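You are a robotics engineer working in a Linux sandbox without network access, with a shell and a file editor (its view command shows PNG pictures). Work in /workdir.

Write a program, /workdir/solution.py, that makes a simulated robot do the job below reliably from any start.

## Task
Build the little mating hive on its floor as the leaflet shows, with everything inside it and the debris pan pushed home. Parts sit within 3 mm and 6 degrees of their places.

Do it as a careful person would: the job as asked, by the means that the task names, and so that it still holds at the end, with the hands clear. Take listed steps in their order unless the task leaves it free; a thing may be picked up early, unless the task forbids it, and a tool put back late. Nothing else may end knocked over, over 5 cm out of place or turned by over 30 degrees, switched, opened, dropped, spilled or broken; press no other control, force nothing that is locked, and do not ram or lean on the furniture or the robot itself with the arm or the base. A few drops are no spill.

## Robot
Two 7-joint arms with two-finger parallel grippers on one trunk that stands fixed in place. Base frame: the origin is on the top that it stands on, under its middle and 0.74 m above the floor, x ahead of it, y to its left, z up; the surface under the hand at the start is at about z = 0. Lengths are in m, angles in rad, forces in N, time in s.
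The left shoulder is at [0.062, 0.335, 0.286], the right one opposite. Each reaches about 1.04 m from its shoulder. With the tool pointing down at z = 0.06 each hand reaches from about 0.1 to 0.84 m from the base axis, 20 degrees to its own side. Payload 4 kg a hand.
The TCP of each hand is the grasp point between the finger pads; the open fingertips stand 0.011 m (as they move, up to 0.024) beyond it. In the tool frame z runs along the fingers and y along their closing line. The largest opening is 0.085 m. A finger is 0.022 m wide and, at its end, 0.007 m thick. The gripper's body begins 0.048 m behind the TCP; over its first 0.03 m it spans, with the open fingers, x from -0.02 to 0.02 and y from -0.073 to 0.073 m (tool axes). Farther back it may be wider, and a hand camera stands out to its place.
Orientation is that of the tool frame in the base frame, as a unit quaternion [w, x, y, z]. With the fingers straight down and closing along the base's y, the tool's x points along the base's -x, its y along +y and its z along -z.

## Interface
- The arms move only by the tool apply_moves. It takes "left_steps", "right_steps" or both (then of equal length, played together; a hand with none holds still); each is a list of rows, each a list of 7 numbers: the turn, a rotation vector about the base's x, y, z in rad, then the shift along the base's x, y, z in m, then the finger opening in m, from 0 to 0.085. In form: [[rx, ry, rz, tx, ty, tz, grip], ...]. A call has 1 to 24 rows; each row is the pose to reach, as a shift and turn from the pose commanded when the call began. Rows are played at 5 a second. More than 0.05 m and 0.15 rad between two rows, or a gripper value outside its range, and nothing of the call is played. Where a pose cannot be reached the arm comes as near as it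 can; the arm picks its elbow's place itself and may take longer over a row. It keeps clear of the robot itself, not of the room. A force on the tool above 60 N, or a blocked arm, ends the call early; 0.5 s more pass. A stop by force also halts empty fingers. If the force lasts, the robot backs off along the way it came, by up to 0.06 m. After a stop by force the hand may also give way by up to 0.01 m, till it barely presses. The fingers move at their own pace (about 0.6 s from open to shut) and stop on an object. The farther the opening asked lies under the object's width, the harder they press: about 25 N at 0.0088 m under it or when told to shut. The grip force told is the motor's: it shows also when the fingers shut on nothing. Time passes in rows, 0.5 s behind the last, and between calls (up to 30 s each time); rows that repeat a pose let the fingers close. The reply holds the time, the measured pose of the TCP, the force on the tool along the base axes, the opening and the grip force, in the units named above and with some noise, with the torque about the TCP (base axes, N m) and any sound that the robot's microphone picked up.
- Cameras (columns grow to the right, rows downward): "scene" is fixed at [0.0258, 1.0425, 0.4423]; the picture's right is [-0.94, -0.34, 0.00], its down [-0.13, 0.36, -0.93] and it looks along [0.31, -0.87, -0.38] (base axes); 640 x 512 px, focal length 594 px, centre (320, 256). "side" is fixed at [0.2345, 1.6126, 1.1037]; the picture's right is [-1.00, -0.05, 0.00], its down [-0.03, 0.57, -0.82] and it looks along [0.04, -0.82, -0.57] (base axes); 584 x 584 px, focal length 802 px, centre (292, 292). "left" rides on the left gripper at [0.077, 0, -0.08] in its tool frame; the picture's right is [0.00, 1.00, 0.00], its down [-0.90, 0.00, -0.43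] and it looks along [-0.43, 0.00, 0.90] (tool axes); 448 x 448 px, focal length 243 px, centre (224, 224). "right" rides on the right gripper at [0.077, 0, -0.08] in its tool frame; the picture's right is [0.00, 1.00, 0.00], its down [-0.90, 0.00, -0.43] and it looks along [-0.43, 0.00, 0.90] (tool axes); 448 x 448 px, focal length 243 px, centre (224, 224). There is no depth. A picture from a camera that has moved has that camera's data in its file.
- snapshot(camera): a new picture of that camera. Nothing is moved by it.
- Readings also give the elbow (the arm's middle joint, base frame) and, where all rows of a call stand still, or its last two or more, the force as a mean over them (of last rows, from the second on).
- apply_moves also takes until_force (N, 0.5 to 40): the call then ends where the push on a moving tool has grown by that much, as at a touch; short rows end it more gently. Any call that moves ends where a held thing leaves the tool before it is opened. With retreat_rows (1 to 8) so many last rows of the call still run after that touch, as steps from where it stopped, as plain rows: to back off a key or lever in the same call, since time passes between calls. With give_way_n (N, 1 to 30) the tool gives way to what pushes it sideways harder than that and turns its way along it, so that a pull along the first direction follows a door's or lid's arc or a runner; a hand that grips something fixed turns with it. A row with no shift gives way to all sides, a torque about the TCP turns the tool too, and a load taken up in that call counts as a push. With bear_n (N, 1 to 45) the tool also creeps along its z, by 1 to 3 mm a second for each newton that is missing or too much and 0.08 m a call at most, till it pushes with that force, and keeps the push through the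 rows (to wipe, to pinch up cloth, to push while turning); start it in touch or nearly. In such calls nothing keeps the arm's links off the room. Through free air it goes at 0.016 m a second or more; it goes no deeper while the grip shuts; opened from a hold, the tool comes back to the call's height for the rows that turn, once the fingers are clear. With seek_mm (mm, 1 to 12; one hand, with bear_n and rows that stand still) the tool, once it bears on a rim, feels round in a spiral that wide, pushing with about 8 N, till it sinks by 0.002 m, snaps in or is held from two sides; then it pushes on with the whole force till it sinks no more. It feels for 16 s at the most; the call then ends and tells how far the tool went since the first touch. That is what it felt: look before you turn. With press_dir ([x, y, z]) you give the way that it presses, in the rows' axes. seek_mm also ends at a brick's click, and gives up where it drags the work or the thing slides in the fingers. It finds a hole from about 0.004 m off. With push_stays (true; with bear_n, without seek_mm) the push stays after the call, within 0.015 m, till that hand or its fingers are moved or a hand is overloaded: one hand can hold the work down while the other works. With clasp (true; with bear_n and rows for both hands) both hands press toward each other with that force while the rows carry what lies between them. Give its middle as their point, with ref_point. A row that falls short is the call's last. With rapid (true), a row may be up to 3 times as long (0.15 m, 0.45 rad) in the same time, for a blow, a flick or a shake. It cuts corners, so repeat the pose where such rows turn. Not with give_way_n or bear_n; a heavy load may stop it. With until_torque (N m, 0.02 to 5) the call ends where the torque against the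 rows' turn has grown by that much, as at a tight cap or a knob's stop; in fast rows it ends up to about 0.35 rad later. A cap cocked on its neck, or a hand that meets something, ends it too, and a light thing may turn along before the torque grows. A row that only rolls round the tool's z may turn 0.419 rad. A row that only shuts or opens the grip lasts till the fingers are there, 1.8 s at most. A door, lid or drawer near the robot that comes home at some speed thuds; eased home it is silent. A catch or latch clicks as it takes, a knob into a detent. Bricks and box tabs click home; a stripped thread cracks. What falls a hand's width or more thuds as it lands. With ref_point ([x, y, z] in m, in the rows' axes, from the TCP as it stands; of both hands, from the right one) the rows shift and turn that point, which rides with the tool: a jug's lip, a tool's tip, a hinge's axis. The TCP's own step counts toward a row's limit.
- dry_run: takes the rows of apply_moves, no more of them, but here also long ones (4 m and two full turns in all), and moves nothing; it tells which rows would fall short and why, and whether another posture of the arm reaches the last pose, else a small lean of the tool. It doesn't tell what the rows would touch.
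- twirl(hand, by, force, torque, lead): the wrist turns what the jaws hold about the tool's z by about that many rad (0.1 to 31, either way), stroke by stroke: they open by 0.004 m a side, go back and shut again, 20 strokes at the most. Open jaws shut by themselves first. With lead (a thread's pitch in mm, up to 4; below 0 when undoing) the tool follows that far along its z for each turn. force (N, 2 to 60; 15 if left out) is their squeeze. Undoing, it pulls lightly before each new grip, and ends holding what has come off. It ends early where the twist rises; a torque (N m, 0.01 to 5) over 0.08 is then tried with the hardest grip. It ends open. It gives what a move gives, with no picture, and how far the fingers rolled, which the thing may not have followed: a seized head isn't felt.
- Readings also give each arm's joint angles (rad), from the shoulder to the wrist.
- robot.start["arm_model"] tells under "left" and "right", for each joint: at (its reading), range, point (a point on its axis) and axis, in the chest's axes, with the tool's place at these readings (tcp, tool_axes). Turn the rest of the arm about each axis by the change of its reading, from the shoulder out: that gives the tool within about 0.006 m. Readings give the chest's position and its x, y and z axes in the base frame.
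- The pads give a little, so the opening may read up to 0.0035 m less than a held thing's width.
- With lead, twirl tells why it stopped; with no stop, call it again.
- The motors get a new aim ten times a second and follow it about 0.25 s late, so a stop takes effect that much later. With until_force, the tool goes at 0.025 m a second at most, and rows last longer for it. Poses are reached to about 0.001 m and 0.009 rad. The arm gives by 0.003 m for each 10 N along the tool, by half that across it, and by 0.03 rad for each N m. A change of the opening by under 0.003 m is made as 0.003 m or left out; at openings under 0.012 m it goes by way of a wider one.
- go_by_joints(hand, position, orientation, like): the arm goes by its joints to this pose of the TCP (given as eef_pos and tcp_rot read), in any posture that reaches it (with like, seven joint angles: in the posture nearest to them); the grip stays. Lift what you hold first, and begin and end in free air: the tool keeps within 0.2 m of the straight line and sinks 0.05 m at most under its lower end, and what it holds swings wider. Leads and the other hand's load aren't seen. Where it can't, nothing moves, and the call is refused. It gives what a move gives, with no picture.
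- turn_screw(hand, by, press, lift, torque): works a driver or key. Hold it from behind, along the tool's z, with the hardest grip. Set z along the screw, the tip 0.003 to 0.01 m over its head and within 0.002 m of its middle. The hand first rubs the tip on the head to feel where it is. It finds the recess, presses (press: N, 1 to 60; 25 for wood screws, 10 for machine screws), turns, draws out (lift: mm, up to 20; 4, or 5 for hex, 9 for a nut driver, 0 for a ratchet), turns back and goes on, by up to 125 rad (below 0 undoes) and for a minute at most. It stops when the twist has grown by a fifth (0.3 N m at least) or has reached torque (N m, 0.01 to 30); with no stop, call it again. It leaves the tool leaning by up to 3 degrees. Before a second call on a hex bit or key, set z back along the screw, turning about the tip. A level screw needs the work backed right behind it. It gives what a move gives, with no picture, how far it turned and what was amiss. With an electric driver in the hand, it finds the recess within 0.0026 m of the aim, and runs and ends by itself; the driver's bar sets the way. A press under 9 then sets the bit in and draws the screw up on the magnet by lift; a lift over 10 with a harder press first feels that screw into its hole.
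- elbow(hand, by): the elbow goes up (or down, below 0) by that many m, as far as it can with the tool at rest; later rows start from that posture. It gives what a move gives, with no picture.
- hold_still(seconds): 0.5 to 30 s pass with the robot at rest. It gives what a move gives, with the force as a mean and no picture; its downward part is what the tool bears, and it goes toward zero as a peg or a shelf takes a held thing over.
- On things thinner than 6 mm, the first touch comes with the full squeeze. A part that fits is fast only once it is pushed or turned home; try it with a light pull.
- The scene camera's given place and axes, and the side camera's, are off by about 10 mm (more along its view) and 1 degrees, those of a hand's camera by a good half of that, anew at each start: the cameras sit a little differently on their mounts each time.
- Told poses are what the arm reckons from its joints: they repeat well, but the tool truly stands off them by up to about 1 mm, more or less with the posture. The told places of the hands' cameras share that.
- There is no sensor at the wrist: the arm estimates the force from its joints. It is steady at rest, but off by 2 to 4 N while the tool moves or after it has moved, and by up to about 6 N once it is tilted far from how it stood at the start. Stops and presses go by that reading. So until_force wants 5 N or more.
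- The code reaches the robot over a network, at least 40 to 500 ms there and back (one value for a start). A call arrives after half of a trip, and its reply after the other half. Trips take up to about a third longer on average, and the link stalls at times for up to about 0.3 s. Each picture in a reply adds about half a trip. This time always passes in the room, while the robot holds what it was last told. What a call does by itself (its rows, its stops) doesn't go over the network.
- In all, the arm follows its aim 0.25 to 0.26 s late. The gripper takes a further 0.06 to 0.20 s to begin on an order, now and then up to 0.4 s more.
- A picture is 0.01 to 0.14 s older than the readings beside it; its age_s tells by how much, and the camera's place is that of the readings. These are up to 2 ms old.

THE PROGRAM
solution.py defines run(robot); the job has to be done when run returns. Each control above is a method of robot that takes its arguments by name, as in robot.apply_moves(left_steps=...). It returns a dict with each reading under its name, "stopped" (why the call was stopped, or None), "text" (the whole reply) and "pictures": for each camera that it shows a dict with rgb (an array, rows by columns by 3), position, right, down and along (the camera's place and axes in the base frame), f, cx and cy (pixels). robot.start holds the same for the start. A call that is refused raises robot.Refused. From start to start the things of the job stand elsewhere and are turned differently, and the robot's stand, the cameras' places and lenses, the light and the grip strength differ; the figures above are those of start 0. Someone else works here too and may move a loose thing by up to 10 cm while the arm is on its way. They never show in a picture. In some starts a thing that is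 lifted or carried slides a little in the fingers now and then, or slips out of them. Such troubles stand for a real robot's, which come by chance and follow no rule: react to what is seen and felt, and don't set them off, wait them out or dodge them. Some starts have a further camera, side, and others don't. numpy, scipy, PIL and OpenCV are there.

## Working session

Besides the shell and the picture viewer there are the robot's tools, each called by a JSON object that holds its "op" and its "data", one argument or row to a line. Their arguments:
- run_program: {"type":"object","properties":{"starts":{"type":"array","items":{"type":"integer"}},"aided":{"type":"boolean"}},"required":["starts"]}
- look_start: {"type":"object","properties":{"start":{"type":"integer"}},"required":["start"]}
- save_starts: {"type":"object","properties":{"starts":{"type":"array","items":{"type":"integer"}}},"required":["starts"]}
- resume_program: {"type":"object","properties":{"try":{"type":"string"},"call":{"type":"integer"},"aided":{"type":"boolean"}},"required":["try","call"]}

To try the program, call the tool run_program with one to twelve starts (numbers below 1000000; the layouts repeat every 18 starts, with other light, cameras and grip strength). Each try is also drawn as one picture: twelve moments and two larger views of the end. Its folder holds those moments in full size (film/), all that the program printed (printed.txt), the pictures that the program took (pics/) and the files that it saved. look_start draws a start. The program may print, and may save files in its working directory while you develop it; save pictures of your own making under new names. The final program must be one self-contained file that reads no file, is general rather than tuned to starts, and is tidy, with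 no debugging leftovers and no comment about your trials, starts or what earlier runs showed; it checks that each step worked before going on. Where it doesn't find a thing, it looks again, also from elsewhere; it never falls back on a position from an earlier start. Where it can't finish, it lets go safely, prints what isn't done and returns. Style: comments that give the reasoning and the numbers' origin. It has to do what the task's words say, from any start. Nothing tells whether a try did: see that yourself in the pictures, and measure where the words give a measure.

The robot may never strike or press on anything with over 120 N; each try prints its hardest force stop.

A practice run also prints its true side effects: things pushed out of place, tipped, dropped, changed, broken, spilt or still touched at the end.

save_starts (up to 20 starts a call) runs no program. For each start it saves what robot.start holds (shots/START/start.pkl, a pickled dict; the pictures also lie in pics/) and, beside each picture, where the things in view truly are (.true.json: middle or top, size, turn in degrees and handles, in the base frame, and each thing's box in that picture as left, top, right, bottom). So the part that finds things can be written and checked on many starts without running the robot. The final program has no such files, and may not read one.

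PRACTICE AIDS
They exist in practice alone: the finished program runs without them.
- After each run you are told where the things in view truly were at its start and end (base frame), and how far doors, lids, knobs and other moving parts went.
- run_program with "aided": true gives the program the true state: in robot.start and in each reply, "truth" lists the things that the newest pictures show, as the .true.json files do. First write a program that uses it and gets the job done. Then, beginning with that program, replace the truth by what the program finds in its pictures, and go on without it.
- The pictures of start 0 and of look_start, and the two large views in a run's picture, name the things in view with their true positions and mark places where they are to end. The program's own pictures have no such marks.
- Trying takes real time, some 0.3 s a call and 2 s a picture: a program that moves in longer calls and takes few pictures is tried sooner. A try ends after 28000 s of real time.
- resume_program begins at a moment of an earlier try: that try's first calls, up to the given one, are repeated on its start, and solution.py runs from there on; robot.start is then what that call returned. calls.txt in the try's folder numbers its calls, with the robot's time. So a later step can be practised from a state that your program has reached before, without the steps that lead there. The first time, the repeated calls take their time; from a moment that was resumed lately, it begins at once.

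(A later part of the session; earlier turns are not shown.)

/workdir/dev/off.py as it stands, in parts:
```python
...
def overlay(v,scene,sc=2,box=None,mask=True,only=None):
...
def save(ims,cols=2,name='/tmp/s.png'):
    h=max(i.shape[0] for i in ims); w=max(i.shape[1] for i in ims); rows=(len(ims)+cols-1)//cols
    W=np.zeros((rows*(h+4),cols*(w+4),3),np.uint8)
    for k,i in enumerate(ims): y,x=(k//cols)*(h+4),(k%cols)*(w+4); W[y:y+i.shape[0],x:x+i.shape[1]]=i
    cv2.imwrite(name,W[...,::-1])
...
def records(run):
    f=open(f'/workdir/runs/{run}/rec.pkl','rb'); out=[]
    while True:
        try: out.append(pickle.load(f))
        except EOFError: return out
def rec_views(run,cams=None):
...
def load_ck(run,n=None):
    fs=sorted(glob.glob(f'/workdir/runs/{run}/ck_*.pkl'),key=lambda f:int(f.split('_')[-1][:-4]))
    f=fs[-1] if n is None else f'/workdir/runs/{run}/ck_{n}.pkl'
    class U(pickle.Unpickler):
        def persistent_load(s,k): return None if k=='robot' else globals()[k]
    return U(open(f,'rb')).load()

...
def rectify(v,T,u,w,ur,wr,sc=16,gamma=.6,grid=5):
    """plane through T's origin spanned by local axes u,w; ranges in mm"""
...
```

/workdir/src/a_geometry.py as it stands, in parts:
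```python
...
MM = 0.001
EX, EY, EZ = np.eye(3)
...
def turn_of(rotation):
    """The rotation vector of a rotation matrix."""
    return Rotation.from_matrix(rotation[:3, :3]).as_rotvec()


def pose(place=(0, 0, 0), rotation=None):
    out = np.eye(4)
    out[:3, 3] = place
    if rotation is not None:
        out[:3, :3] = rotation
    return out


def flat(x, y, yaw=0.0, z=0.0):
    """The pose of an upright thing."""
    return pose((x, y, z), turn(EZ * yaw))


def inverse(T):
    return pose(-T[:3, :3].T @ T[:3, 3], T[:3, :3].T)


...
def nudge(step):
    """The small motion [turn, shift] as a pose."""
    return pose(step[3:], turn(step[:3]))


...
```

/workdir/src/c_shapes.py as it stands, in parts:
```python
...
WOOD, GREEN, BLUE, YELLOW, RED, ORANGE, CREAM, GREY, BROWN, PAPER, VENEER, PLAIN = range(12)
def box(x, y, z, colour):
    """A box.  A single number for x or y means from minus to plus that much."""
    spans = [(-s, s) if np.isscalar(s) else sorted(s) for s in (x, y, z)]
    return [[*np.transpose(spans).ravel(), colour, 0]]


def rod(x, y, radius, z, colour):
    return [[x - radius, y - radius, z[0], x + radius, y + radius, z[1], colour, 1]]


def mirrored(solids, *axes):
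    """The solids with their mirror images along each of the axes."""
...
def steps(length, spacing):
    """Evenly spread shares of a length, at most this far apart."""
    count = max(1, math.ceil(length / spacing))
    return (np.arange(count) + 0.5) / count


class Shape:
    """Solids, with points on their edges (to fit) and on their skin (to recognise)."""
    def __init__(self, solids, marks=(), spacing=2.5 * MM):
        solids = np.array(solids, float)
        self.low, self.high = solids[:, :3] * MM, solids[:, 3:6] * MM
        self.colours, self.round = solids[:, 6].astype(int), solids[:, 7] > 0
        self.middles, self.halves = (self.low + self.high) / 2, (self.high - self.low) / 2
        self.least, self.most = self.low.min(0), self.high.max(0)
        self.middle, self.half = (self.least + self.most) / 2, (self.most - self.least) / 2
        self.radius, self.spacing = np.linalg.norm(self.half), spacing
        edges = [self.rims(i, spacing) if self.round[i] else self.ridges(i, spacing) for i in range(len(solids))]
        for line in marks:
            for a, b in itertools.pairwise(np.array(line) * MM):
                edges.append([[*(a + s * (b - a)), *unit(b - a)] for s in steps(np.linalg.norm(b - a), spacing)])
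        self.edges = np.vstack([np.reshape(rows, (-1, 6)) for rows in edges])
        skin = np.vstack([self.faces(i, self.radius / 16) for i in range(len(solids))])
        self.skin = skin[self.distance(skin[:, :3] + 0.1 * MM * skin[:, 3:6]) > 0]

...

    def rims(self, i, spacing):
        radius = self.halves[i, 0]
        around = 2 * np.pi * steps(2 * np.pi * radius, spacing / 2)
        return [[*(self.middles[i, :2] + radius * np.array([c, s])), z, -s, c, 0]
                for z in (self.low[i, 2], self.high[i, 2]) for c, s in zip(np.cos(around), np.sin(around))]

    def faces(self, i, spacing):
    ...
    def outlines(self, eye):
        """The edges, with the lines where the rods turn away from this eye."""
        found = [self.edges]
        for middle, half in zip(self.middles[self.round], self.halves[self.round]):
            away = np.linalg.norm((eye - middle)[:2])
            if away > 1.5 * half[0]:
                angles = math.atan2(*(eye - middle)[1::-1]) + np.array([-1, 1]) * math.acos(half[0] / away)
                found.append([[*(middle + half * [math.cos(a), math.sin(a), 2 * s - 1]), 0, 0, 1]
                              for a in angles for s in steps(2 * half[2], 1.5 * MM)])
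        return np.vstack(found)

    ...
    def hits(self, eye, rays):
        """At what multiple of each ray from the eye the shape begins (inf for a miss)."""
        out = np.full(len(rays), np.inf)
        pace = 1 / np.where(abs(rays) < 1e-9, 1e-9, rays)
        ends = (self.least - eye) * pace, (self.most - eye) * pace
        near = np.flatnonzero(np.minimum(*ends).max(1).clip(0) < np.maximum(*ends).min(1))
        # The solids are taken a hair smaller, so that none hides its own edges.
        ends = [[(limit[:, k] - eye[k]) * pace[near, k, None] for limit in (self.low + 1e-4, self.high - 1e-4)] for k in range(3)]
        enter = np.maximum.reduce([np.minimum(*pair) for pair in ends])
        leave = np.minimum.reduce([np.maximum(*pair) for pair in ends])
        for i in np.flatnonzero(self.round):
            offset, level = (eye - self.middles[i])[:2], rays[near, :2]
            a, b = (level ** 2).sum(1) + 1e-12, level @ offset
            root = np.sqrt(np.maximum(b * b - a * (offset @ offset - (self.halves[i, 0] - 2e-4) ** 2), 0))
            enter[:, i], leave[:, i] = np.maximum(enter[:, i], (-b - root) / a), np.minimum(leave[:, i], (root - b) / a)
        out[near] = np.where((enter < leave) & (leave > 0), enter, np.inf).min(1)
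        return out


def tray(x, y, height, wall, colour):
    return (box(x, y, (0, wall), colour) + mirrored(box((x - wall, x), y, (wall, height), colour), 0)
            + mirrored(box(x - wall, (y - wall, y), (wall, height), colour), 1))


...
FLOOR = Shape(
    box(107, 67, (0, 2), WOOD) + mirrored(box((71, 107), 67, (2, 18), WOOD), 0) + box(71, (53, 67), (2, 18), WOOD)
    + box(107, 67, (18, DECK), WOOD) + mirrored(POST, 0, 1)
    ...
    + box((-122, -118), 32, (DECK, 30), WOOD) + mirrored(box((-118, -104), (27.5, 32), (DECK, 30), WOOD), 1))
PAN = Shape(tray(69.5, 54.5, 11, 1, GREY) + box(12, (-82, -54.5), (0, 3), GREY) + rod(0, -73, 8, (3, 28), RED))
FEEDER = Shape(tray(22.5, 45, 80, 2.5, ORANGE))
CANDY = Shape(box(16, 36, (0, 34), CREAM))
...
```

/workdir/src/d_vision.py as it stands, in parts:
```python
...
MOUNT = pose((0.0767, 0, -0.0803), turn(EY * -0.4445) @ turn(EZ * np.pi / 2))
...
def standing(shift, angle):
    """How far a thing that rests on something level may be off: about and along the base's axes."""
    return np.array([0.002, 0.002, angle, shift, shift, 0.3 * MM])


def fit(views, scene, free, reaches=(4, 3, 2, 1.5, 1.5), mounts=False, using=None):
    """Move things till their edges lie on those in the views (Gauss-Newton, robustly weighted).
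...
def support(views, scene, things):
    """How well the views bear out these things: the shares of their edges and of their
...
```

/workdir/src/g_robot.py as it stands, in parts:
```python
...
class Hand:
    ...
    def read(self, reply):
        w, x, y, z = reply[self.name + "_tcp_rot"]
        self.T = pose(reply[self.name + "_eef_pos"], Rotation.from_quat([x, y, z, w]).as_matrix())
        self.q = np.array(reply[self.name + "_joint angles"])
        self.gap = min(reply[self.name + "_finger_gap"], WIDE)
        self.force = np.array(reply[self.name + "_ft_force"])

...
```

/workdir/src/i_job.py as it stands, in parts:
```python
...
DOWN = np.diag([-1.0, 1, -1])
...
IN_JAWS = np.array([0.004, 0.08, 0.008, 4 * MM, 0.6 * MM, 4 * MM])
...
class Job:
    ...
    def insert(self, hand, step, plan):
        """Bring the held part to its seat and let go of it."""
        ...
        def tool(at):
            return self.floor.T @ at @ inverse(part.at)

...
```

```bash
cd /workdir && cat > /tmp/a.py <<'E'
import sys; sys.path.insert(0,'/workdir/dev')
exec(open('/workdir/dev/off.py').read())
O=pickle.load(open('runs/016_start17/lat.pkl','rb'))
np.set_printoptions(precision=2)
for ax,k,g,T,q,p in O:
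    if ax<3:
        print(ax,k,(g[:3,3]*1000)[ax].round(2),(T[:3,3]*1000))
    else:
        C=pose(p['position'],Rotation.from_matrix(np.array([p['right'],p['down'],p['along']]).T).as_matrix())@inverse(MOUNT)
        e=lambda M:Rotation.from_matrix(M[:3,:3]@DOWN.T).as_euler('xyz',degrees=True)
        print(ax,k,e(g),e(C),np.degrees(turn_of(C[:3,:3]@O[0][2][:3,:3].T)),T[:3,3]*1000)
E
python3 /tmp/a.py
```

```text
0 0 400.3 [400.9 209.8 300.5]
0 1 400.55 [400.9 209.8 300.5]
0 2 400.8 [400.9 209.8 300.5]
0 3 401.05 [400.9 209.8 300.5]
0 4 401.3 [400.9 209.8 300.5]
0 5 401.55 [400.9 209.8 300.5]
0 6 401.8 [402.1 210.3 300.4]
0 7 402.05 [402.1 210.3 300.4]
0 8 402.3 [402.1 210.3 300.4]
0 9 402.55 [402.1 210.3 300.4]
0 10 402.8 [403.  210.  300.7]
0 11 403.05 [403.  210.  300.7]
0 8 402.3 [402.5 210.2 300.5]
0 4 401.3 [401.2 209.8 300.3]
0 0 400.3 [400.3 210.1 300.2]
1 0 210.2 [400.3 210.1 300.2]
1 1 210.45 [400.3 210.1 300.2]
1 2 210.7 [400.3 210.1 300.2]
1 3 210.95 [400.6 211.  300.4]
1 4 211.2 [400.6 211.  300.4]
1 5 211.45 [400.6 211.  300.4]
1 6 211.7 [399.8 211.5 300.4]
1 7 211.95 [400.4 212.4 300.4]
1 8 212.2 [400.4 212.4 300.4]
1 9 212.45 [400.4 212.4 300.4]
1 10 212.7 [400.4 212.4 300.4]
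1 11 212.95 [400.8 213.3 300. ]
1 8 212.2 [400.4 212.4 300.1]
1 4 211.2 [399.8 211.6 300. ]
1 0 210.2 [400.2 210.4 300.1]
2 0 300.4 [400.3 210.4 300.1]
2 1 300.65 [400.3 210.4 300.1]
2 2 300.9 [400.5 210.5 301.1]
2 3 301.15 [400.5 210.5 301.1]
2 4 301.4 [400.5 210.5 301.1]
2 5 301.65 [400.5 210.5 301.1]
2 6 301.9 [400.2 210.4 302.1]
2 7 302.15 [400.2 210.4 302. ]
2 8 302.4 [400.2 210.4 302. ]
2 9 302.65 [400.2 210.4 302. ]
2 10 302.9 [400.3 210.5 303.3]
2 11 303.15 [400.3 210.5 303.2]
2 8 302.4 [400.3 210.4 301.6]
2 4 301.4 [400.3 210.4 301. ]
2 0 300.4 [400.3 210.4 301.1]
3 0 [ 5.73 20.05 40.11] [ 5.61 20.06 39.74] [-0.09 -0.07 -0.33] [400.3 210.4 301. ]
3 1 [ 5.83 19.97 40.14] [ 5.61 20.06 39.74] [-0.09 -0.07 -0.33] [400.3 210.4 301. ]
3 2 [ 5.93 19.89 40.18] [ 5.61 20.06 39.74] [-0.09 -0.07 -0.33] [400.3 210.4 301. ]
3 3 [ 6.03 19.81 40.21] [ 6.06 19.83 40.31] [0.38 0.03 0.09] [400.3 210.5 300.6]
3 4 [ 6.14 19.73 40.25] [ 6.06 19.83 40.31] [0.38 0.03 0.09] [400.3 210.5 300.6]
3 5 [ 6.24 19.65 40.28] [ 6.06 19.83 40.31] [0.38 0.03 0.09] [400.3 210.5 300.6]
3 6 [ 6.34 19.57 40.31] [ 6.24 19.39 40.38] [ 0.8  -0.19  0.1 ] [400.3 210.4 300.6]
3 7 [ 6.44 19.49 40.35] [ 6.25 19.4  40.38] [ 0.79 -0.18  0.1 ] [400.3 210.4 300.6]
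3 8 [ 6.54 19.41 40.38] [ 6.25 19.4  40.38] [ 0.79 -0.19  0.1 ] [400.3 210.4 300.6]
3 9 [ 6.64 19.33 40.41] [ 6.25 19.4  40.38] [ 0.79 -0.18  0.1 ] [400.3 210.4 300.6]
3 10 [ 6.74 19.25 40.45] [ 6.93 19.12 40.59] [1.46 0.02 0.08] [400.4 210.2 300.5]
3 11 [ 6.84 19.16 40.48] [ 6.92 19.11 40.59] [1.47 0.01 0.09] [400.4 210.2 300.6]
3 8 [ 6.54 19.41 40.38] [ 6.73 19.56 40.52] [1.03 0.23 0.08] [400.4 210.3 300.5]
3 4 [ 6.14 19.73 40.25] [ 6.25 19.37 40.36] [ 0.81 -0.21  0.08] [400.3 210.4 300.5]
3 0 [ 5.73 20.05 40.11] [ 6.02 19.83 40.3 ] [0.35 0.   0.09] [400.4 210.3 300.4]
4 0 [ 5.73 20.05 40.11] [ 6.02 19.83 40.3 ] [0.35 0.   0.09] [400.4 210.3 300.5]
4 1 [ 5.82 20.15 40.14] [ 5.85 20.3  40.25] [-0.07  0.26  0.11] [400.5 210.5 300.4]
4 2 [ 5.9  20.24 40.17] [ 5.85 20.29 40.25] [-0.07  0.25  0.11] [400.5 210.4 300.4]
4 3 [ 5.99 20.34 40.2 ] [ 5.85 20.29 40.25] [-0.07  0.25  0.11] [400.5 210.4 300.4]
4 4 [ 6.07 20.44 40.23] [ 5.84 20.29 40.25] [-0.07  0.25  0.11] [400.5 210.4 300.4]
4 5 [ 6.16 20.53 40.26] [ 6.29 20.48 40.39] [0.13 0.66 0.08] [400.6 210.4 300.3]
4 6 [ 6.25 20.63 40.29] [ 6.29 20.47 40.39] [0.13 0.66 0.08] [400.6 210.4 300.4]
4 7 [ 6.33 20.72 40.32] [ 6.29 20.47 40.39] [0.13 0.66 0.08] [400.6 210.4 300.4]
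4 8 [ 6.42 20.82 40.35] [ 6.29 20.47 40.39] [0.13 0.66 0.08] [400.6 210.4 300.4]
4 9 [ 6.51 20.91 40.38] [ 6.5  20.88 40.43] [0.02 1.1  0.05] [400.4 210.3 300.7]
4 10 [ 6.59 21.01 40.41] [ 6.5  20.88 40.43] [0.02 1.09 0.05] [400.4 210.3 300.7]
4 11 [ 6.68 21.1  40.44] [ 6.5  20.87 40.43] [0.02 1.09 0.05] [400.4 210.3 300.7]
4 8 [ 6.42 20.82 40.35] [ 6.5  20.88 40.43] [0.02 1.1  0.05] [400.4 210.3 300.7]
4 4 [ 6.07 20.44 40.23] [ 6.   20.67 40.26] [-0.2   0.63  0.06] [400.3 210.4 300.7]
4 0 [ 5.73 20.05 40.11] [ 5.72 20.02 40.17] [ 0.02 -0.03  0.06] [400.4 210.6 300.4]
5 0 [ 5.73 20.05 40.11] [ 5.72 20.01 40.17] [ 0.02 -0.04  0.06] [400.4 210.6 300.4]
5 1 [ 5.73 20.05 40.23] [ 5.72 20.01 40.17] [ 0.02 -0.04  0.06] [400.4 210.6 300.4]
5 2 [ 5.73 20.05 40.36] [ 5.72 20.01 40.17] [ 0.02 -0.04  0.06] [400.4 210.6 300.4]
5 3 [ 5.73 20.05 40.48] [ 5.72 20.01 40.17] [ 0.02 -0.04  0.06] [400.4 210.6 300.4]
5 4 [ 5.73 20.05 40.61] [ 5.72 20.   40.67] [ 0.02 -0.05  0.57] [400.4 210.6 300.4]
5 5 [ 5.73 20.05 40.73] [ 5.72 20.02 40.67] [ 0.02 -0.03  0.56] [400.4 210.6 300.4]
5 6 [ 5.73 20.05 40.86] [ 5.72 20.01 40.67] [ 0.02 -0.04  0.56] [400.4 210.6 300.4]
5 7 [ 5.73 20.05 40.98] [ 5.72 20.01 40.67] [ 0.02 -0.03  0.56] [400.4 210.6 300.4]
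5 8 [ 5.73 20.05 41.11] [ 5.71 20.01 41.16] [ 0.02 -0.05  1.06] [400.4 210.7 300.4]
5 9 [ 5.73 20.05 41.23] [ 5.71 20.02 41.16] [ 0.01 -0.04  1.06] [400.4 210.7 300.3]
5 10 [ 5.73 20.05 41.36] [ 5.71 20.02 41.16] [ 0.01 -0.04  1.06] [400.4 210.7 300.4]
5 11 [ 5.73 20.05 41.48] [ 5.71 20.01 41.16] [ 0.01 -0.04  1.06] [400.4 210.7 300.4]
5 8 [ 5.73 20.05 41.11] [ 5.71 20.02 41.16] [ 0.01 -0.04  1.06] [400.4 210.7 300.4]
5 4 [ 5.73 20.05 40.61] [ 5.72 20.02 40.66] [ 0.02 -0.03  0.56] [400.4 210.7 300.3]
5 0 [ 5.73 20.05 40.11] [ 5.73 20.02 40.18] [ 0.02 -0.02  0.07] [400.5 210.6 300.2]
```

```bash
cd /workdir && grep -n "feeder\|measure" runs/013_start17/notes.txt | tail -12; cat > /tmp/a.py <<'E'
import sys; sys.path.insert(0,'/workdir/dev')
exec(open('/workdir/dev/off.py').read())
job=load_ck('013_start17'); W=job.world
cams={h.name:h.camera for h in job.rig.hands}
V,_=rec_views('013_start17',cams)
print([v.n for v in V])
f=W.feeder; ims=[]
for v in V[-4:-1]:
    f.T=flat(.0627,-.4965,np.radians(-133)) if v.n<95 else v.tool@inverse(pose((.0632,-.4958,.0734),V[-3].tool[:3,:3]))@flat(.0627,-.4965,np.radians(-133))
    ims.append(overlay(v,[],2,mask=False)[100:800,150:750])
save(ims,3)
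E
python3 /tmp/a.py
```

```text
67:[81] confirm feeder <59.7 -494.5 -0.1 yaw -131.59 tilt 0.12> 0.712 0.632 636
68:[81] confirm feeder <98.1 -520.1 0.0 yaw -125.96 tilt 0.00> 0.0972 0.619 784
69:[82] TROUBLE the feeder has moved
70:[82] TAKE feeder right lean 24 [ 0.      3.3544 73.5341] open 69 cost 2.24
71:[87] confirm feeder <61.0 -493.5 -0.2 yaw -132.04 tilt 0.07> 0.72 0.335 816
72:[87] confirm feeder <63.2 -496.9 -0.1 yaw -133.65 tilt 0.01> 0.517 0.387 822
73:[90] confirm feeder <60.8 -493.5 -0.1 yaw -131.94 tilt 0.03> 0.714 0.51 748
75:[100] measure feeder in jaws [  0.6373 -11.0459   5.6974  -0.1045   0.4198   0.4013] sd [3.4878 4.103  3.4626 0.6008 0.4352 0.5341] (np.float64(0.2598967473484665), np.float64(0.6283968344654155), np.int64(586))
79:[103] TROUBLE the feeder met something on its way
80:[106] measure feeder in jaws [  1.0718 -12.8827   1.2729   0.5947   0.1087   0.1095] sd [3.5109 5.8619 3.8842 0.5989 0.4378 0.6303] (np.float64(0.20420238367347682), np.float64(0.6363222551797427), np.int64(590))
84:[109] TROUBLE the feeder met something on its way
98:<run_path>.Trouble: the feeder met something on its way
[7, 10, 13, 16, 19, 22, 25, 28, 31, 34, 39, 42, 47, 50, 60, 64, 73, 78, 81, 87, 90, 100, 106]
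```

View /tmp/s.png

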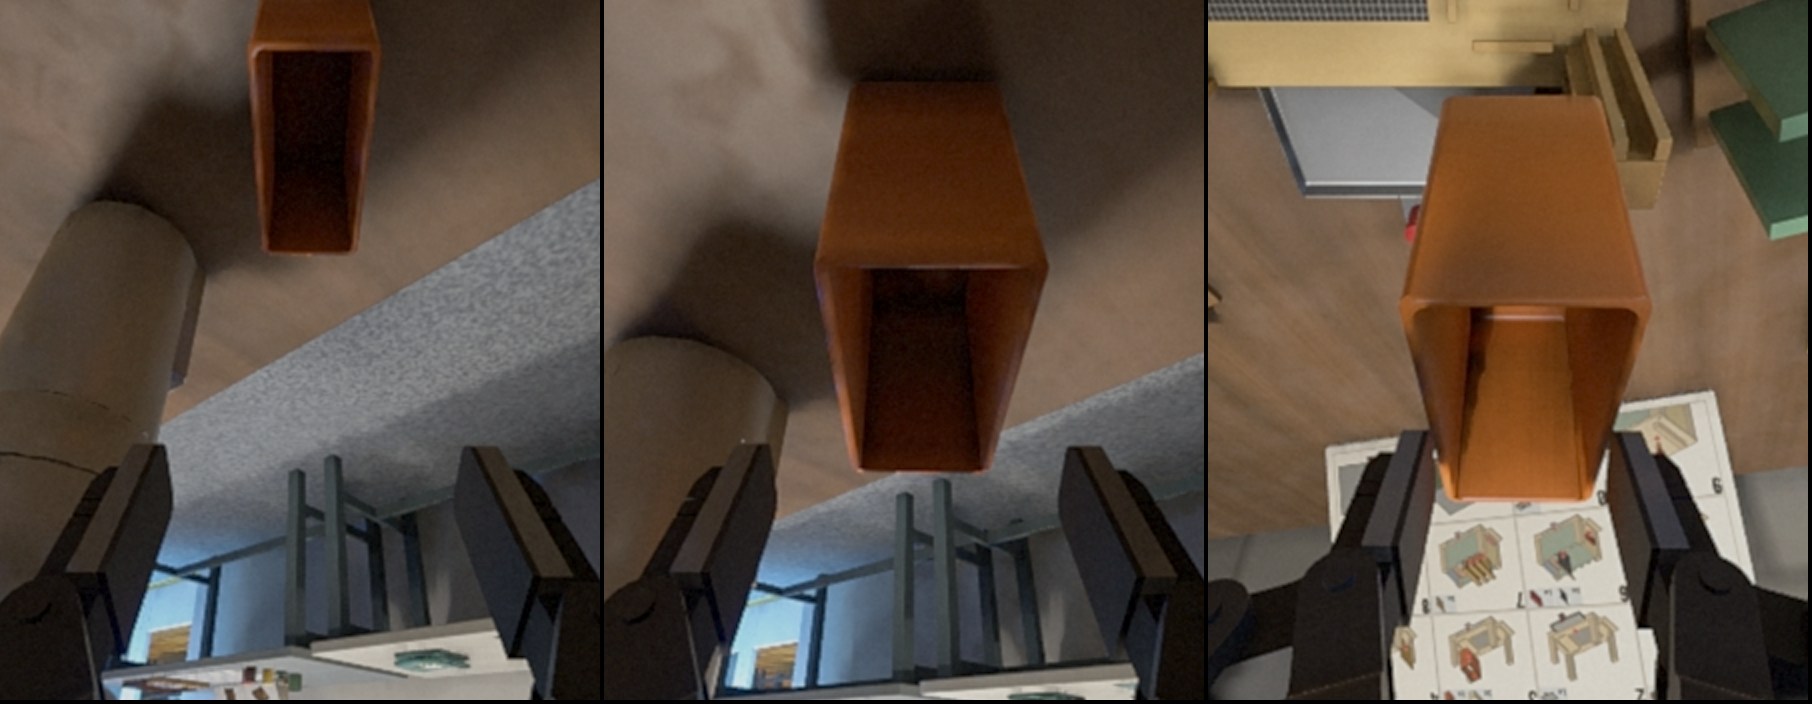

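```bash
cd /workdir && python3 - <<'E'
import re
p='src/c_shapes.py'; s=open(p).read()
s=s.replace('''def rod(x, y, radius, z, colour):
    return [[x - radius, y - radius, z[0], x + radius, y + radius, z[1], colour, 1]]
''','''def rod(x, y, radius, z, colour, corner=False):
    """An upright rod; of one that rounds off a corner only the outer quarter shows."""
    return [[x - radius, y - radius, z[0], x + radius, y + radius, z[1], colour, 1 + corner]]
''')
s=s.replace('''        self.colours, self.round = solids[:, 6].astype(int), solids[:, 7] > 0
''','''        self.colours, self.round, self.corner = solids[:, 6].astype(int), solids[:, 7] > 0, solids[:, 7] > 1
''')
s=s.replace('''    def rims(self, i, spacing):
        radius = self.halves[i, 0]
        around = 2 * np.pi * steps(2 * np.pi * radius, spacing / 2)
        return [[*(self.middles[i, :2] + radius * np.array([c, s])), z, -s, c, 0]
                for z in (self.low[i, 2], self.high[i, 2]) for c, s in zip(np.cos(around), np.sin(around))]
''','''    def radials(self, i, angles):
        """The directions from a rod's axis at these angles, as far as it shows there."""
        radials = np.c_[np.cos(angles), np.sin(angles)]
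        return radials[(radials * self.middles[i, :2] * self.corner[i] >= 0).all(1)]

    def rims(self, i, spacing):
        radius = self.halves[i, 0]
        return [[*(self.middles[i, :2] + radius * out), z, -out[1], out[0], 0] for z in (self.low[i, 2], self.high[i, 2])
                for out in self.radials(i, 2 * np.pi * steps(2 * np.pi * radius, spacing / 2))]
''')
s=s.replace('''        for middle, half in zip(self.middles[self.round], self.halves[self.round]):
            away = np.linalg.norm((eye - middle)[:2])
            if away > 1.5 * half[0]:
                angles = math.atan2(*(eye - middle)[1::-1]) + np.array([-1, 1]) * math.acos(half[0] / away)
                found.append([[*(middle + half * [math.cos(a), math.sin(a), 2 * s - 1]), 0, 0, 1]
                              for a in angles for s in steps(2 * half[2], 1.5 * MM)])
''','''        for i in np.flatnonzero(self.round):
            middle, half = self.middles[i], self.halves[i]
            away = np.linalg.norm((eye - middle)[:2])
            if away > 1.5 * half[0]:
                angles = math.atan2(*(eye - middle)[1::-1]) + np.array([-1, 1]) * math.acos(half[0] / away)
                found += [[[*(middle + half * [*out, 2 * s - 1]), 0, 0, 1] for s in steps(2 * half[2], 1.5 * MM)]
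                          for out in self.radials(i, angles)]
''')
s=s.replace('''def tray(x, y, height, wall, colour):
    return (box(x, y, (0, wall), colour) + mirrored(box((x - wall, x), y, (wall, height), colour), 0)
            + mirrored(box(x - wall, (y - wall, y), (wall, height), colour), 1))
''','''def tray(x, y, height, wall, radius, colour):
    """An open box with rounded corners."""
    return (box(x - wall, y - wall, (0, wall), colour) + mirrored(box((x - wall, x), y - radius, (0, height), colour), 0)
            + mirrored(box(x - radius, (y - wall, y), (0, height), colour), 1)
            + mirrored(rod(x - radius, y - radius, radius, (0, height), colour, True), 0, 1))
''')
s=s.replace("box(107, 67, (0, 2), WOOD) + mirrored(box((71, 107), 67, (2, 18), WOOD), 0) + box(71, (53, 67), (2, 18), WOOD)","box(107, 67, (0, 4), BROWN) + mirrored(box((71, 107), 67, (4, 18), WOOD), 0) + box(71, (46, 67), (4, 18), WOOD)")
s=s.replace("PAN = Shape(tray(69.5, 54.5, 11, 1, GREY) + box(12, (-82, -54.5), (0, 3), GREY)","PAN = Shape(tray(69.5, 54.7, 11, 1, 3, GREY) + box(12, (-82, -54.7), (0, 3), GREY)")
s=s.replace("tray(22.5, 45, 80, 2.5, ORANGE)","tray(22.5, 45, 80, 2, 3.5, ORANGE)")
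open(p,'w').write(s)
E
cat > /tmp/a.py <<'E'
import sys; sys.path.insert(0,'/workdir/dev')
exec(open('/workdir/dev/off.py').read())
job=load_ck('013_start17'); W=job.world
cams={h.name:h.camera for h in job.rig.hands}
V,_=rec_views('013_start17',cams)
f=W.feeder; f.T=flat(.0608,-.4935,np.radians(-131.9))
v=V[-2]; H=job.rig.hands[1]; H.T=v.tool
g=pose((.0635,-.4954,.0736),V[-3].tool[:3,:3])
f.on=H; f.at=inverse(g)@flat(.0608,-.4935,np.radians(-131.9))
v.robot[:]=9
for k in range(2):
    was=f.at
    fit([v],[f],{f:IN_JAWS*[1,1,1,1,3,1]},(8,6,5,4,3,2,1.5,1.5)); ch=f.at@inverse(was); print(np.r_[turn_of(ch),ch[:3,3]]*1000,support([v],[f],[f]))
ims=[overlay(v,[f],3,box=(130,80,320,330),mask=False), rectify(v,f.T@pose((0,0,.08)),EX,EY,(-27,27),(-50,50),9)]
p=W.pan; p.on=None; p.T=flat(.491,.179,np.radians(172))@flat(0,.0135)
pv=[x for x in V if x.n in (47,50,10,13)]
fit(pv,[p],{p:standing(.005,.05)},(6,5,4,3,2,1.5,1.5)); print(p.T[:3,3],support(pv,[p],[p]))
ims.append(overlay(V[13],[p],2,mask=False))
save(ims,3)
E
python3 /tmp/a.py
```

```text
[ 1.4554 -3.7316 -5.961   1.2924  0.6485 -2.1878] (np.float64(0.3086291378323028), np.float64(0.5777449332248401), np.int64(686))
[ 0.6083 -4.3208 -3.4293  0.078   0.2147 -0.3507] (np.float64(0.30255017964294184), np.float64(0.5731349957076011), np.int64(686))
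[0.4886 0.1663 0.0003] (np.float64(0.8160704539176191), np.float64(0.8959745389516358), np.int64(4846))
```

View /tmp/s.png

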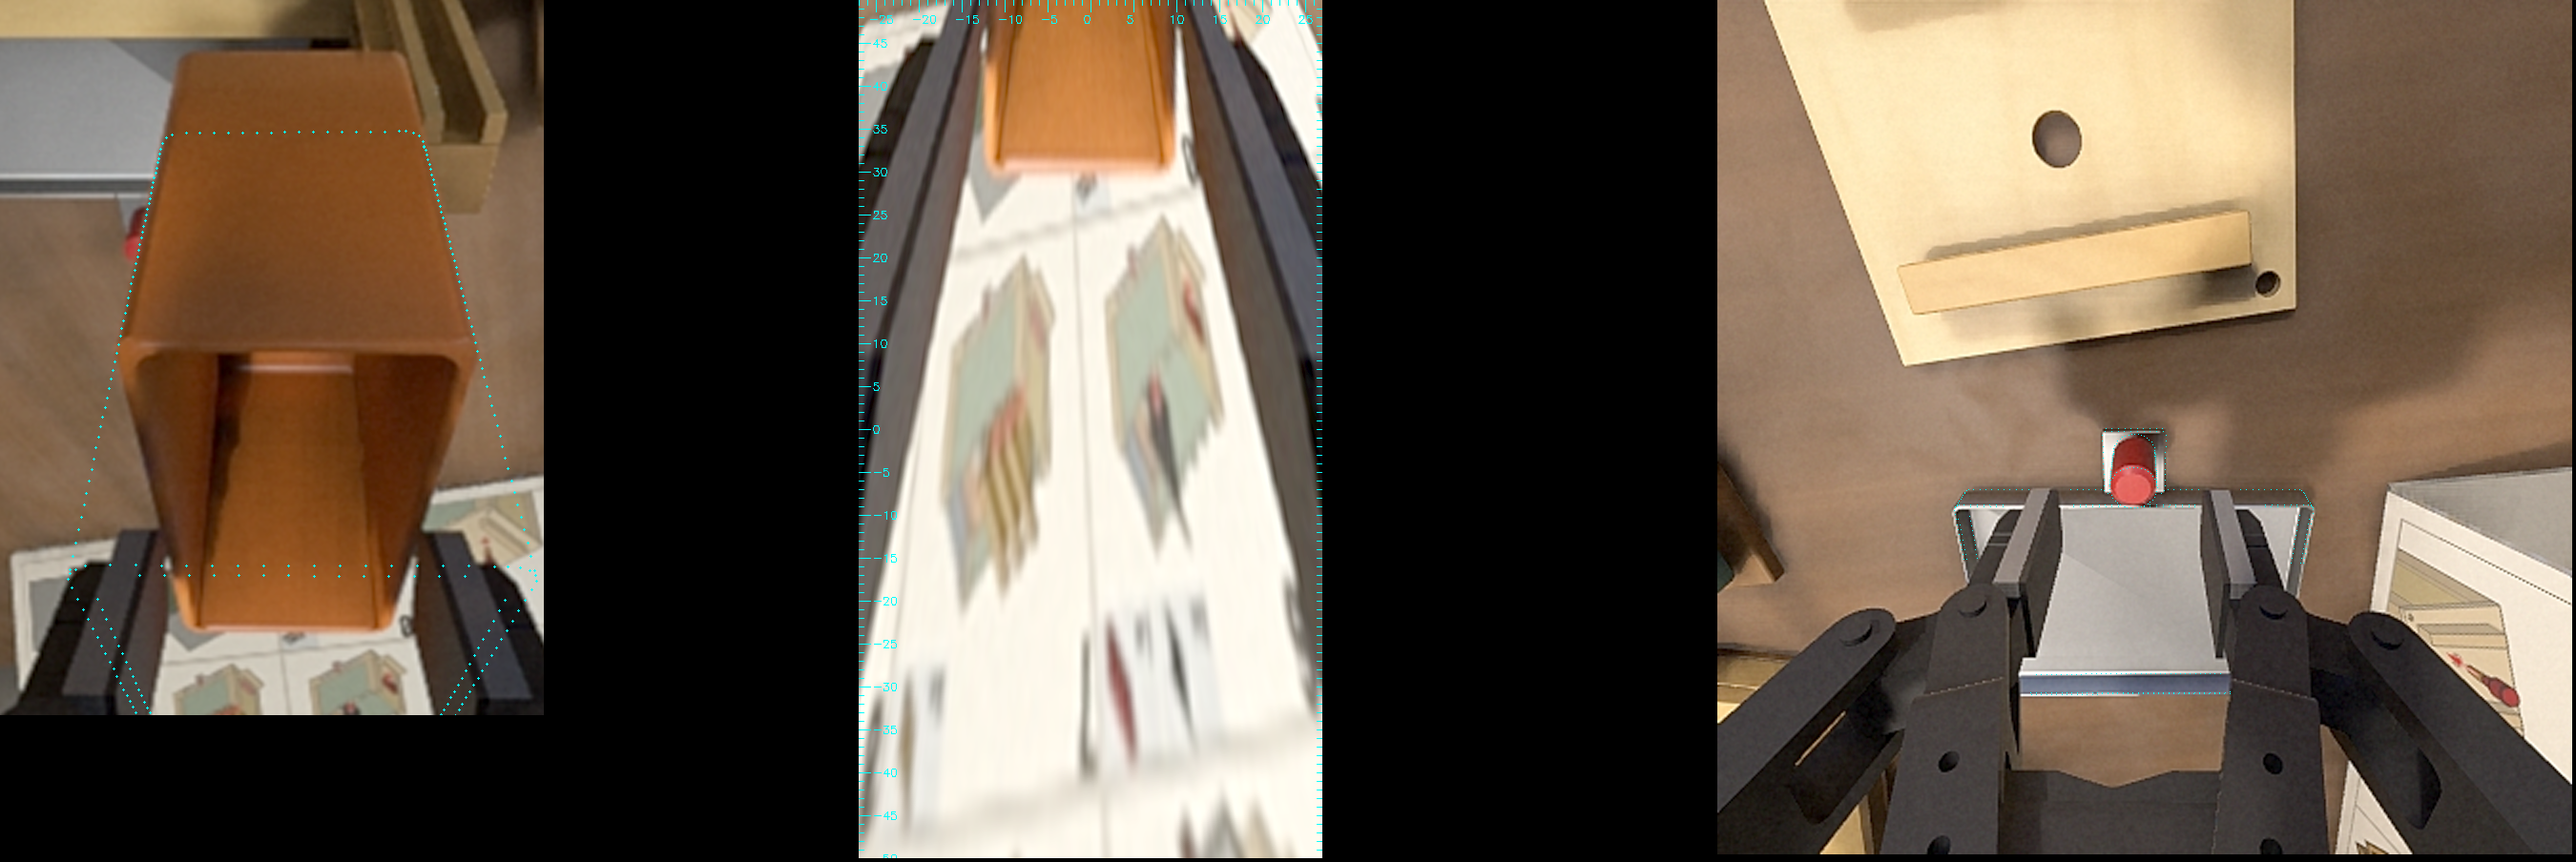

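```bash
cd /workdir && cat > /tmp/a.py <<'E'
import sys; sys.path.insert(0,'/workdir/dev')
exec(open('/workdir/dev/off.py').read())
job=load_ck('013_start17'); W=job.world
cams={h.name:h.camera for h in job.rig.hands}
V,_=rec_views('013_start17',cams)
f=W.feeder
H=job.rig.hands[1]
g=pose((.0635,-.4954,.0736),V[-3].tool[:3,:3])
f.on=H; base=inverse(g)@flat(.0608,-.4935,np.radians(-131.9))
for v in V[-2:]:
  H.T=v.tool; res=[]; t=time.time()
  for x in (-.02,-.01,0,.01,.02):
    for z in (0,.01,.02,.03):
      for a in (-.2,0,.2):
        f.at=nudge(np.array([0,a,0,x,0,z]))@base; v.slip=np.zeros(6)
        fit([v],[f],{f:IN_JAWS*[1,2,1,2,1,2]},(12,9,7,5,4,3,2,1.5,1.5)); res.append((support([v],[f],[f]),f.at))
  res.sort(key=lambda r:-r[0][0]); print(time.time()-t,[round(r[0][0],2) for r in res])
  f.at=res[0][1]; ch=f.at@inverse(base); print(np.r_[turn_of(ch),ch[:3,3]]*1000,res[0][0], 'down',v.tool[2,:3])
ims=[overlay(v,[f],3,box=(130,80,320,330),mask=False), rectify(v,f.T@pose((0,0,.08)),EX,EY,(-27,27),(-50,50),8)]
save(ims,3)
for i,(n,kw,r) in enumerate(records('013_start17')):
    if 90<i<104 and 'text' in r: print(i,n,r.get('right_finger_gap'),r.get('right_grasp_force'),r.get('right_ft_force'),[(t['centre'],t['tilt']) for t in r['truth'] if t['name']=='feeder'] if n=='snapshot' else r['right_eef_pos'])
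E
python3 /tmp/a.py
```

```text
1.0051355361938477 [np.float64(0.77), np.float64(0.77), np.float64(0.72), np.float64(0.54), np.float64(0.5), np.float64(0.5), np.float64(0.49), np.float64(0.49), np.float64(0.48), np.float64(0.48), np.float64(0.45), np.float64(0.42), np.float64(0.36), np.float64(0.34), np.float64(0.33), np.float64(0.33), np.float64(0.31), np.float64(0.28), np.float64(0.27), np.float64(0.27), np.float64(0.27), np.float64(0.27), np.float64(0.26), np.float64(0.26), np.float64(0.26), np.float64(0.26), np.float64(0.26), np.float64(0.25), np.float64(0.25), np.float64(0.24), np.float64(0.24), np.float64(0.23), np.float64(0.23), np.float64(0.21), np.float64(0.21), np.float64(0.21), np.float64(0.21), np.float64(0.2), np.float64(0.19), np.float64(0.19), np.float64(0.19), np.float64(0.18), np.float64(0.18), np.float64(0.18), np.float64(0.18), np.float64(0.18), np.float64(0.17), np.float64(0.16), np.float64(0.16), np.float64(0.16), np.float64(0.15), np.float64(0.14), np.float64(0.14), np.float64(0.14), np.float64(0.12), np.float64(0.12), np.float64(0.11), np.float64(0.11), np.float64(0.11), np.float64(0.08)]
[ 1.5865  6.1255 -0.9823 13.6544  0.2511 25.9402] (np.float64(0.7736178381889498), np.float64(0.9641593914446472), np.int64(650)) down [-0.4097  0.0007 -0.9122]
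0.9970715045928955 [np.float64(0.75), np.float64(0.75), np.float64(0.74), np.float64(0.73), np.float64(0.72), np.float64(0.49), np.float64(0.47), np.float64(0.47), np.float64(0.47), np.float64(0.44), np.float64(0.43), np.float64(0.43), np.float64(0.42), np.float64(0.4), np.float64(0.37), np.float64(0.34), np.float64(0.34), np.float64(0.32), np.float64(0.31), np.float64(0.29), np.float64(0.27), np.float64(0.27), np.float64(0.27), np.float64(0.27), np.float64(0.27), np.float64(0.25), np.float64(0.24), np.float64(0.24), np.float64(0.24), np.float64(0.23), np.float64(0.23), np.float64(0.23), np.float64(0.22), np.float64(0.21), np.float64(0.21), np.float64(0.21), np.float64(0.21), np.float64(0.2), np.float64(0.2), np.float64(0.19), np.float64(0.19), np.float64(0.18), np.float64(0.18), np.float64(0.18), np.float64(0.17), np.float64(0.17), np.float64(0.17), np.float64(0.16), np.float64(0.15), np.float64(0.15), np.float64(0.14), np.float64(0.14), np.float64(0.14), np.float64(0.13), np.float64(0.13), np.float64(0.13), np.float64(0.11), np.float64(0.11), np.float64(0.1), np.float64(0.07)]
[ 1.0304 27.6334 -0.6538 13.2917  0.2482 26.0256] (np.float64(0.7478301807681956), np.float64(0.9765521082143875), np.int64(654)) down [-0.3966 -0.002  -0.918 ]
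91 apply_moves 0.0691 0.1 [-1.3, 0.0, -1.3] [0.0635, -0.4954, 0.0734]
92 apply_moves 0.0451 29.2 [-0.9, 0.5, 0.8] [0.0635, -0.4954, 0.0736]
93 apply_moves 0.0445 27.2 [-0.9, 0.2, -2.0] [0.0631, -0.4957, 0.108]
94 apply_moves 0.0445 26.7 [-2.4, 2.3, -1.9] [0.0637, -0.4951, 0.2237]
95 go_by_joints 0.0445 27.2 [-3.0, 2.7, -0.8] [0.0632, -0.4961, 0.2238]
96 go_by_joints 0.0445 26.8 [-2.3, 2.2, -0.9] [0.0632, -0.4961, 0.2238]
97 go_by_joints 0.0445 27.3 [0.0, -0.1, -0.6] [0.3855, -0.3944, 0.2323]
98 go_by_joints 0.0445 26.6 [-0.9, -0.8, -2.6] [0.2709, 0.1113, 0.2332]
99 hold_still 0.0445 26.4 [-0.6, -0.8, -2.8] [0.2712, 0.1112, 0.2331]
100 snapshot None None None [([0.272, 0.113, 0.171], 0)]
101 apply_moves 0.0445 27.0 [-1.4, -0.8, -2.6] [0.2703, 0.1099, 0.2341]
102 apply_moves 0.0445 27.2 [-0.4, 0.2, -2.5] [0.2718, 0.11, 0.1348]
103 apply_moves 0.0445 26.7 [0.3, -0.3, -3.8] [0.27, 0.1107, 0.2345]
```

```bash
cd /workdir && cat > /tmp/a.py <<'E'
import sys; sys.path.insert(0,'/workdir/dev')
exec(open('/workdir/dev/off.py').read())
for i,(n,kw,r) in enumerate(records('013_start17')):
    if (90<i<104 or 50<i<61) and 'text' in r: print(i,n,r.get('time_s'),[(t['name'],t['centre'],t['tilt']) for t in r.get('truth',[]) if t['name'] in ('feeder','debris pan')], [l for l in r['text'].split('\n') if ':' not in l or 'sound' in l or 'note' in l])
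E
python3 /tmp/a.py; cat runs/013_start17/printed.txt | tail; ls runs/013_start17/film
```

```text
51 apply_moves 142.3 [('debris pan', [0.491, 0.179, 0.014], 0), ('feeder', [0.113, -0.487, 0.04], 0)] []
52 apply_moves 144.0 [('debris pan', [0.491, 0.179, 0.014], 0), ('feeder', [0.113, -0.487, 0.04], 0)] []
53 apply_moves 146.0 [('debris pan', [0.49, 0.179, 0.048], 0), ('feeder', [0.113, -0.487, 0.04], 0)] []
54 apply_moves 147.9 [('debris pan', [0.491, 0.18, 0.164], 0), ('feeder', [0.113, -0.487, 0.04], 0)] []
55 go_by_joints 151.0 [('debris pan', [0.491, 0.179, 0.163], 0), ('feeder', [0.113, -0.487, 0.04], 0)] []
56 go_by_joints 154.1 [('debris pan', [0.491, 0.179, 0.163], 0), ('feeder', [0.113, -0.487, 0.04], 0)] []
57 go_by_joints 156.8 [('debris pan', [0.384, 0.008, 0.192], 1), ('feeder', [0.113, -0.487, 0.04], 0)] []
58 go_by_joints 159.6 [('debris pan', [0.4, 0.009, 0.062], 0), ('feeder', [0.113, -0.487, 0.04], 0)] []
59 hold_still 160.7 [('debris pan', [0.4, 0.009, 0.062], 0), ('feeder', [0.113, -0.487, 0.04], 0)] []
60 snapshot None [('debris pan', [0.4, 0.009, 0.062], 0), ('feeder', [0.113, -0.487, 0.04], 0)] ['taken']
91 apply_moves 216.2 [('debris pan', [0.275, 0.049, 0.017], 2), ('feeder', [0.063, -0.498, 0.04], 0)] []
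92 apply_moves 217.9 [('debris pan', [0.275, 0.049, 0.017], 2), ('feeder', [0.064, -0.496, 0.04], 0)] []
93 apply_moves 219.6 [('debris pan', [0.275, 0.049, 0.017], 2), ('feeder', [0.064, -0.497, 0.045], 0)] []
94 apply_moves 221.4 [('debris pan', [0.275, 0.049, 0.017], 2), ('feeder', [0.064, -0.496, 0.161], 0)] []
95 go_by_joints 224.6 [('debris pan', [0.275, 0.049, 0.017], 2), ('feeder', [0.064, -0.497, 0.161], 0)] []
96 go_by_joints 227.5 [('debris pan', [0.275, 0.049, 0.017], 2), ('feeder', [0.064, -0.497, 0.161], 0)] []
97 go_by_joints 231.7 [('debris pan', [0.275, 0.049, 0.017], 2), ('feeder', [0.388, -0.392, 0.17], 3)] []
98 go_by_joints 235.8 [('debris pan', [0.275, 0.049, 0.017], 2), ('feeder', [0.271, 0.113, 0.171], 0)] []
99 hold_still 237.0 [('debris pan', [0.275, 0.049, 0.017], 2), ('feeder', [0.272, 0.113, 0.171], 0)] []
100 snapshot None [('debris pan', [0.275, 0.049, 0.017], 2), ('feeder', [0.272, 0.113, 0.171], 0)] ['taken']
101 apply_moves 238.3 [('debris pan', [0.275, 0.049, 0.017], 2), ('feeder', [0.27, 0.111, 0.172], 1)] []
102 apply_moves 243.4 [('debris pan', [0.274, 0.05, 0.017], 2), ('feeder', [0.271, 0.112, 0.072], 2)] []
103 apply_moves 245.0 [('debris pan', [0.274, 0.05, 0.017], 2), ('feeder', [0.269, 0.112, 0.172], 2)] []
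FAILED the feeder met something on its way
00_0s.png
01_11s.png
02_31s.png
03_47s.png
04_75s.png
05_100s.png
06_129s.png
07_154s.png
08_175s.png
09_200s.png
10_237s.png
11_256s.png
```

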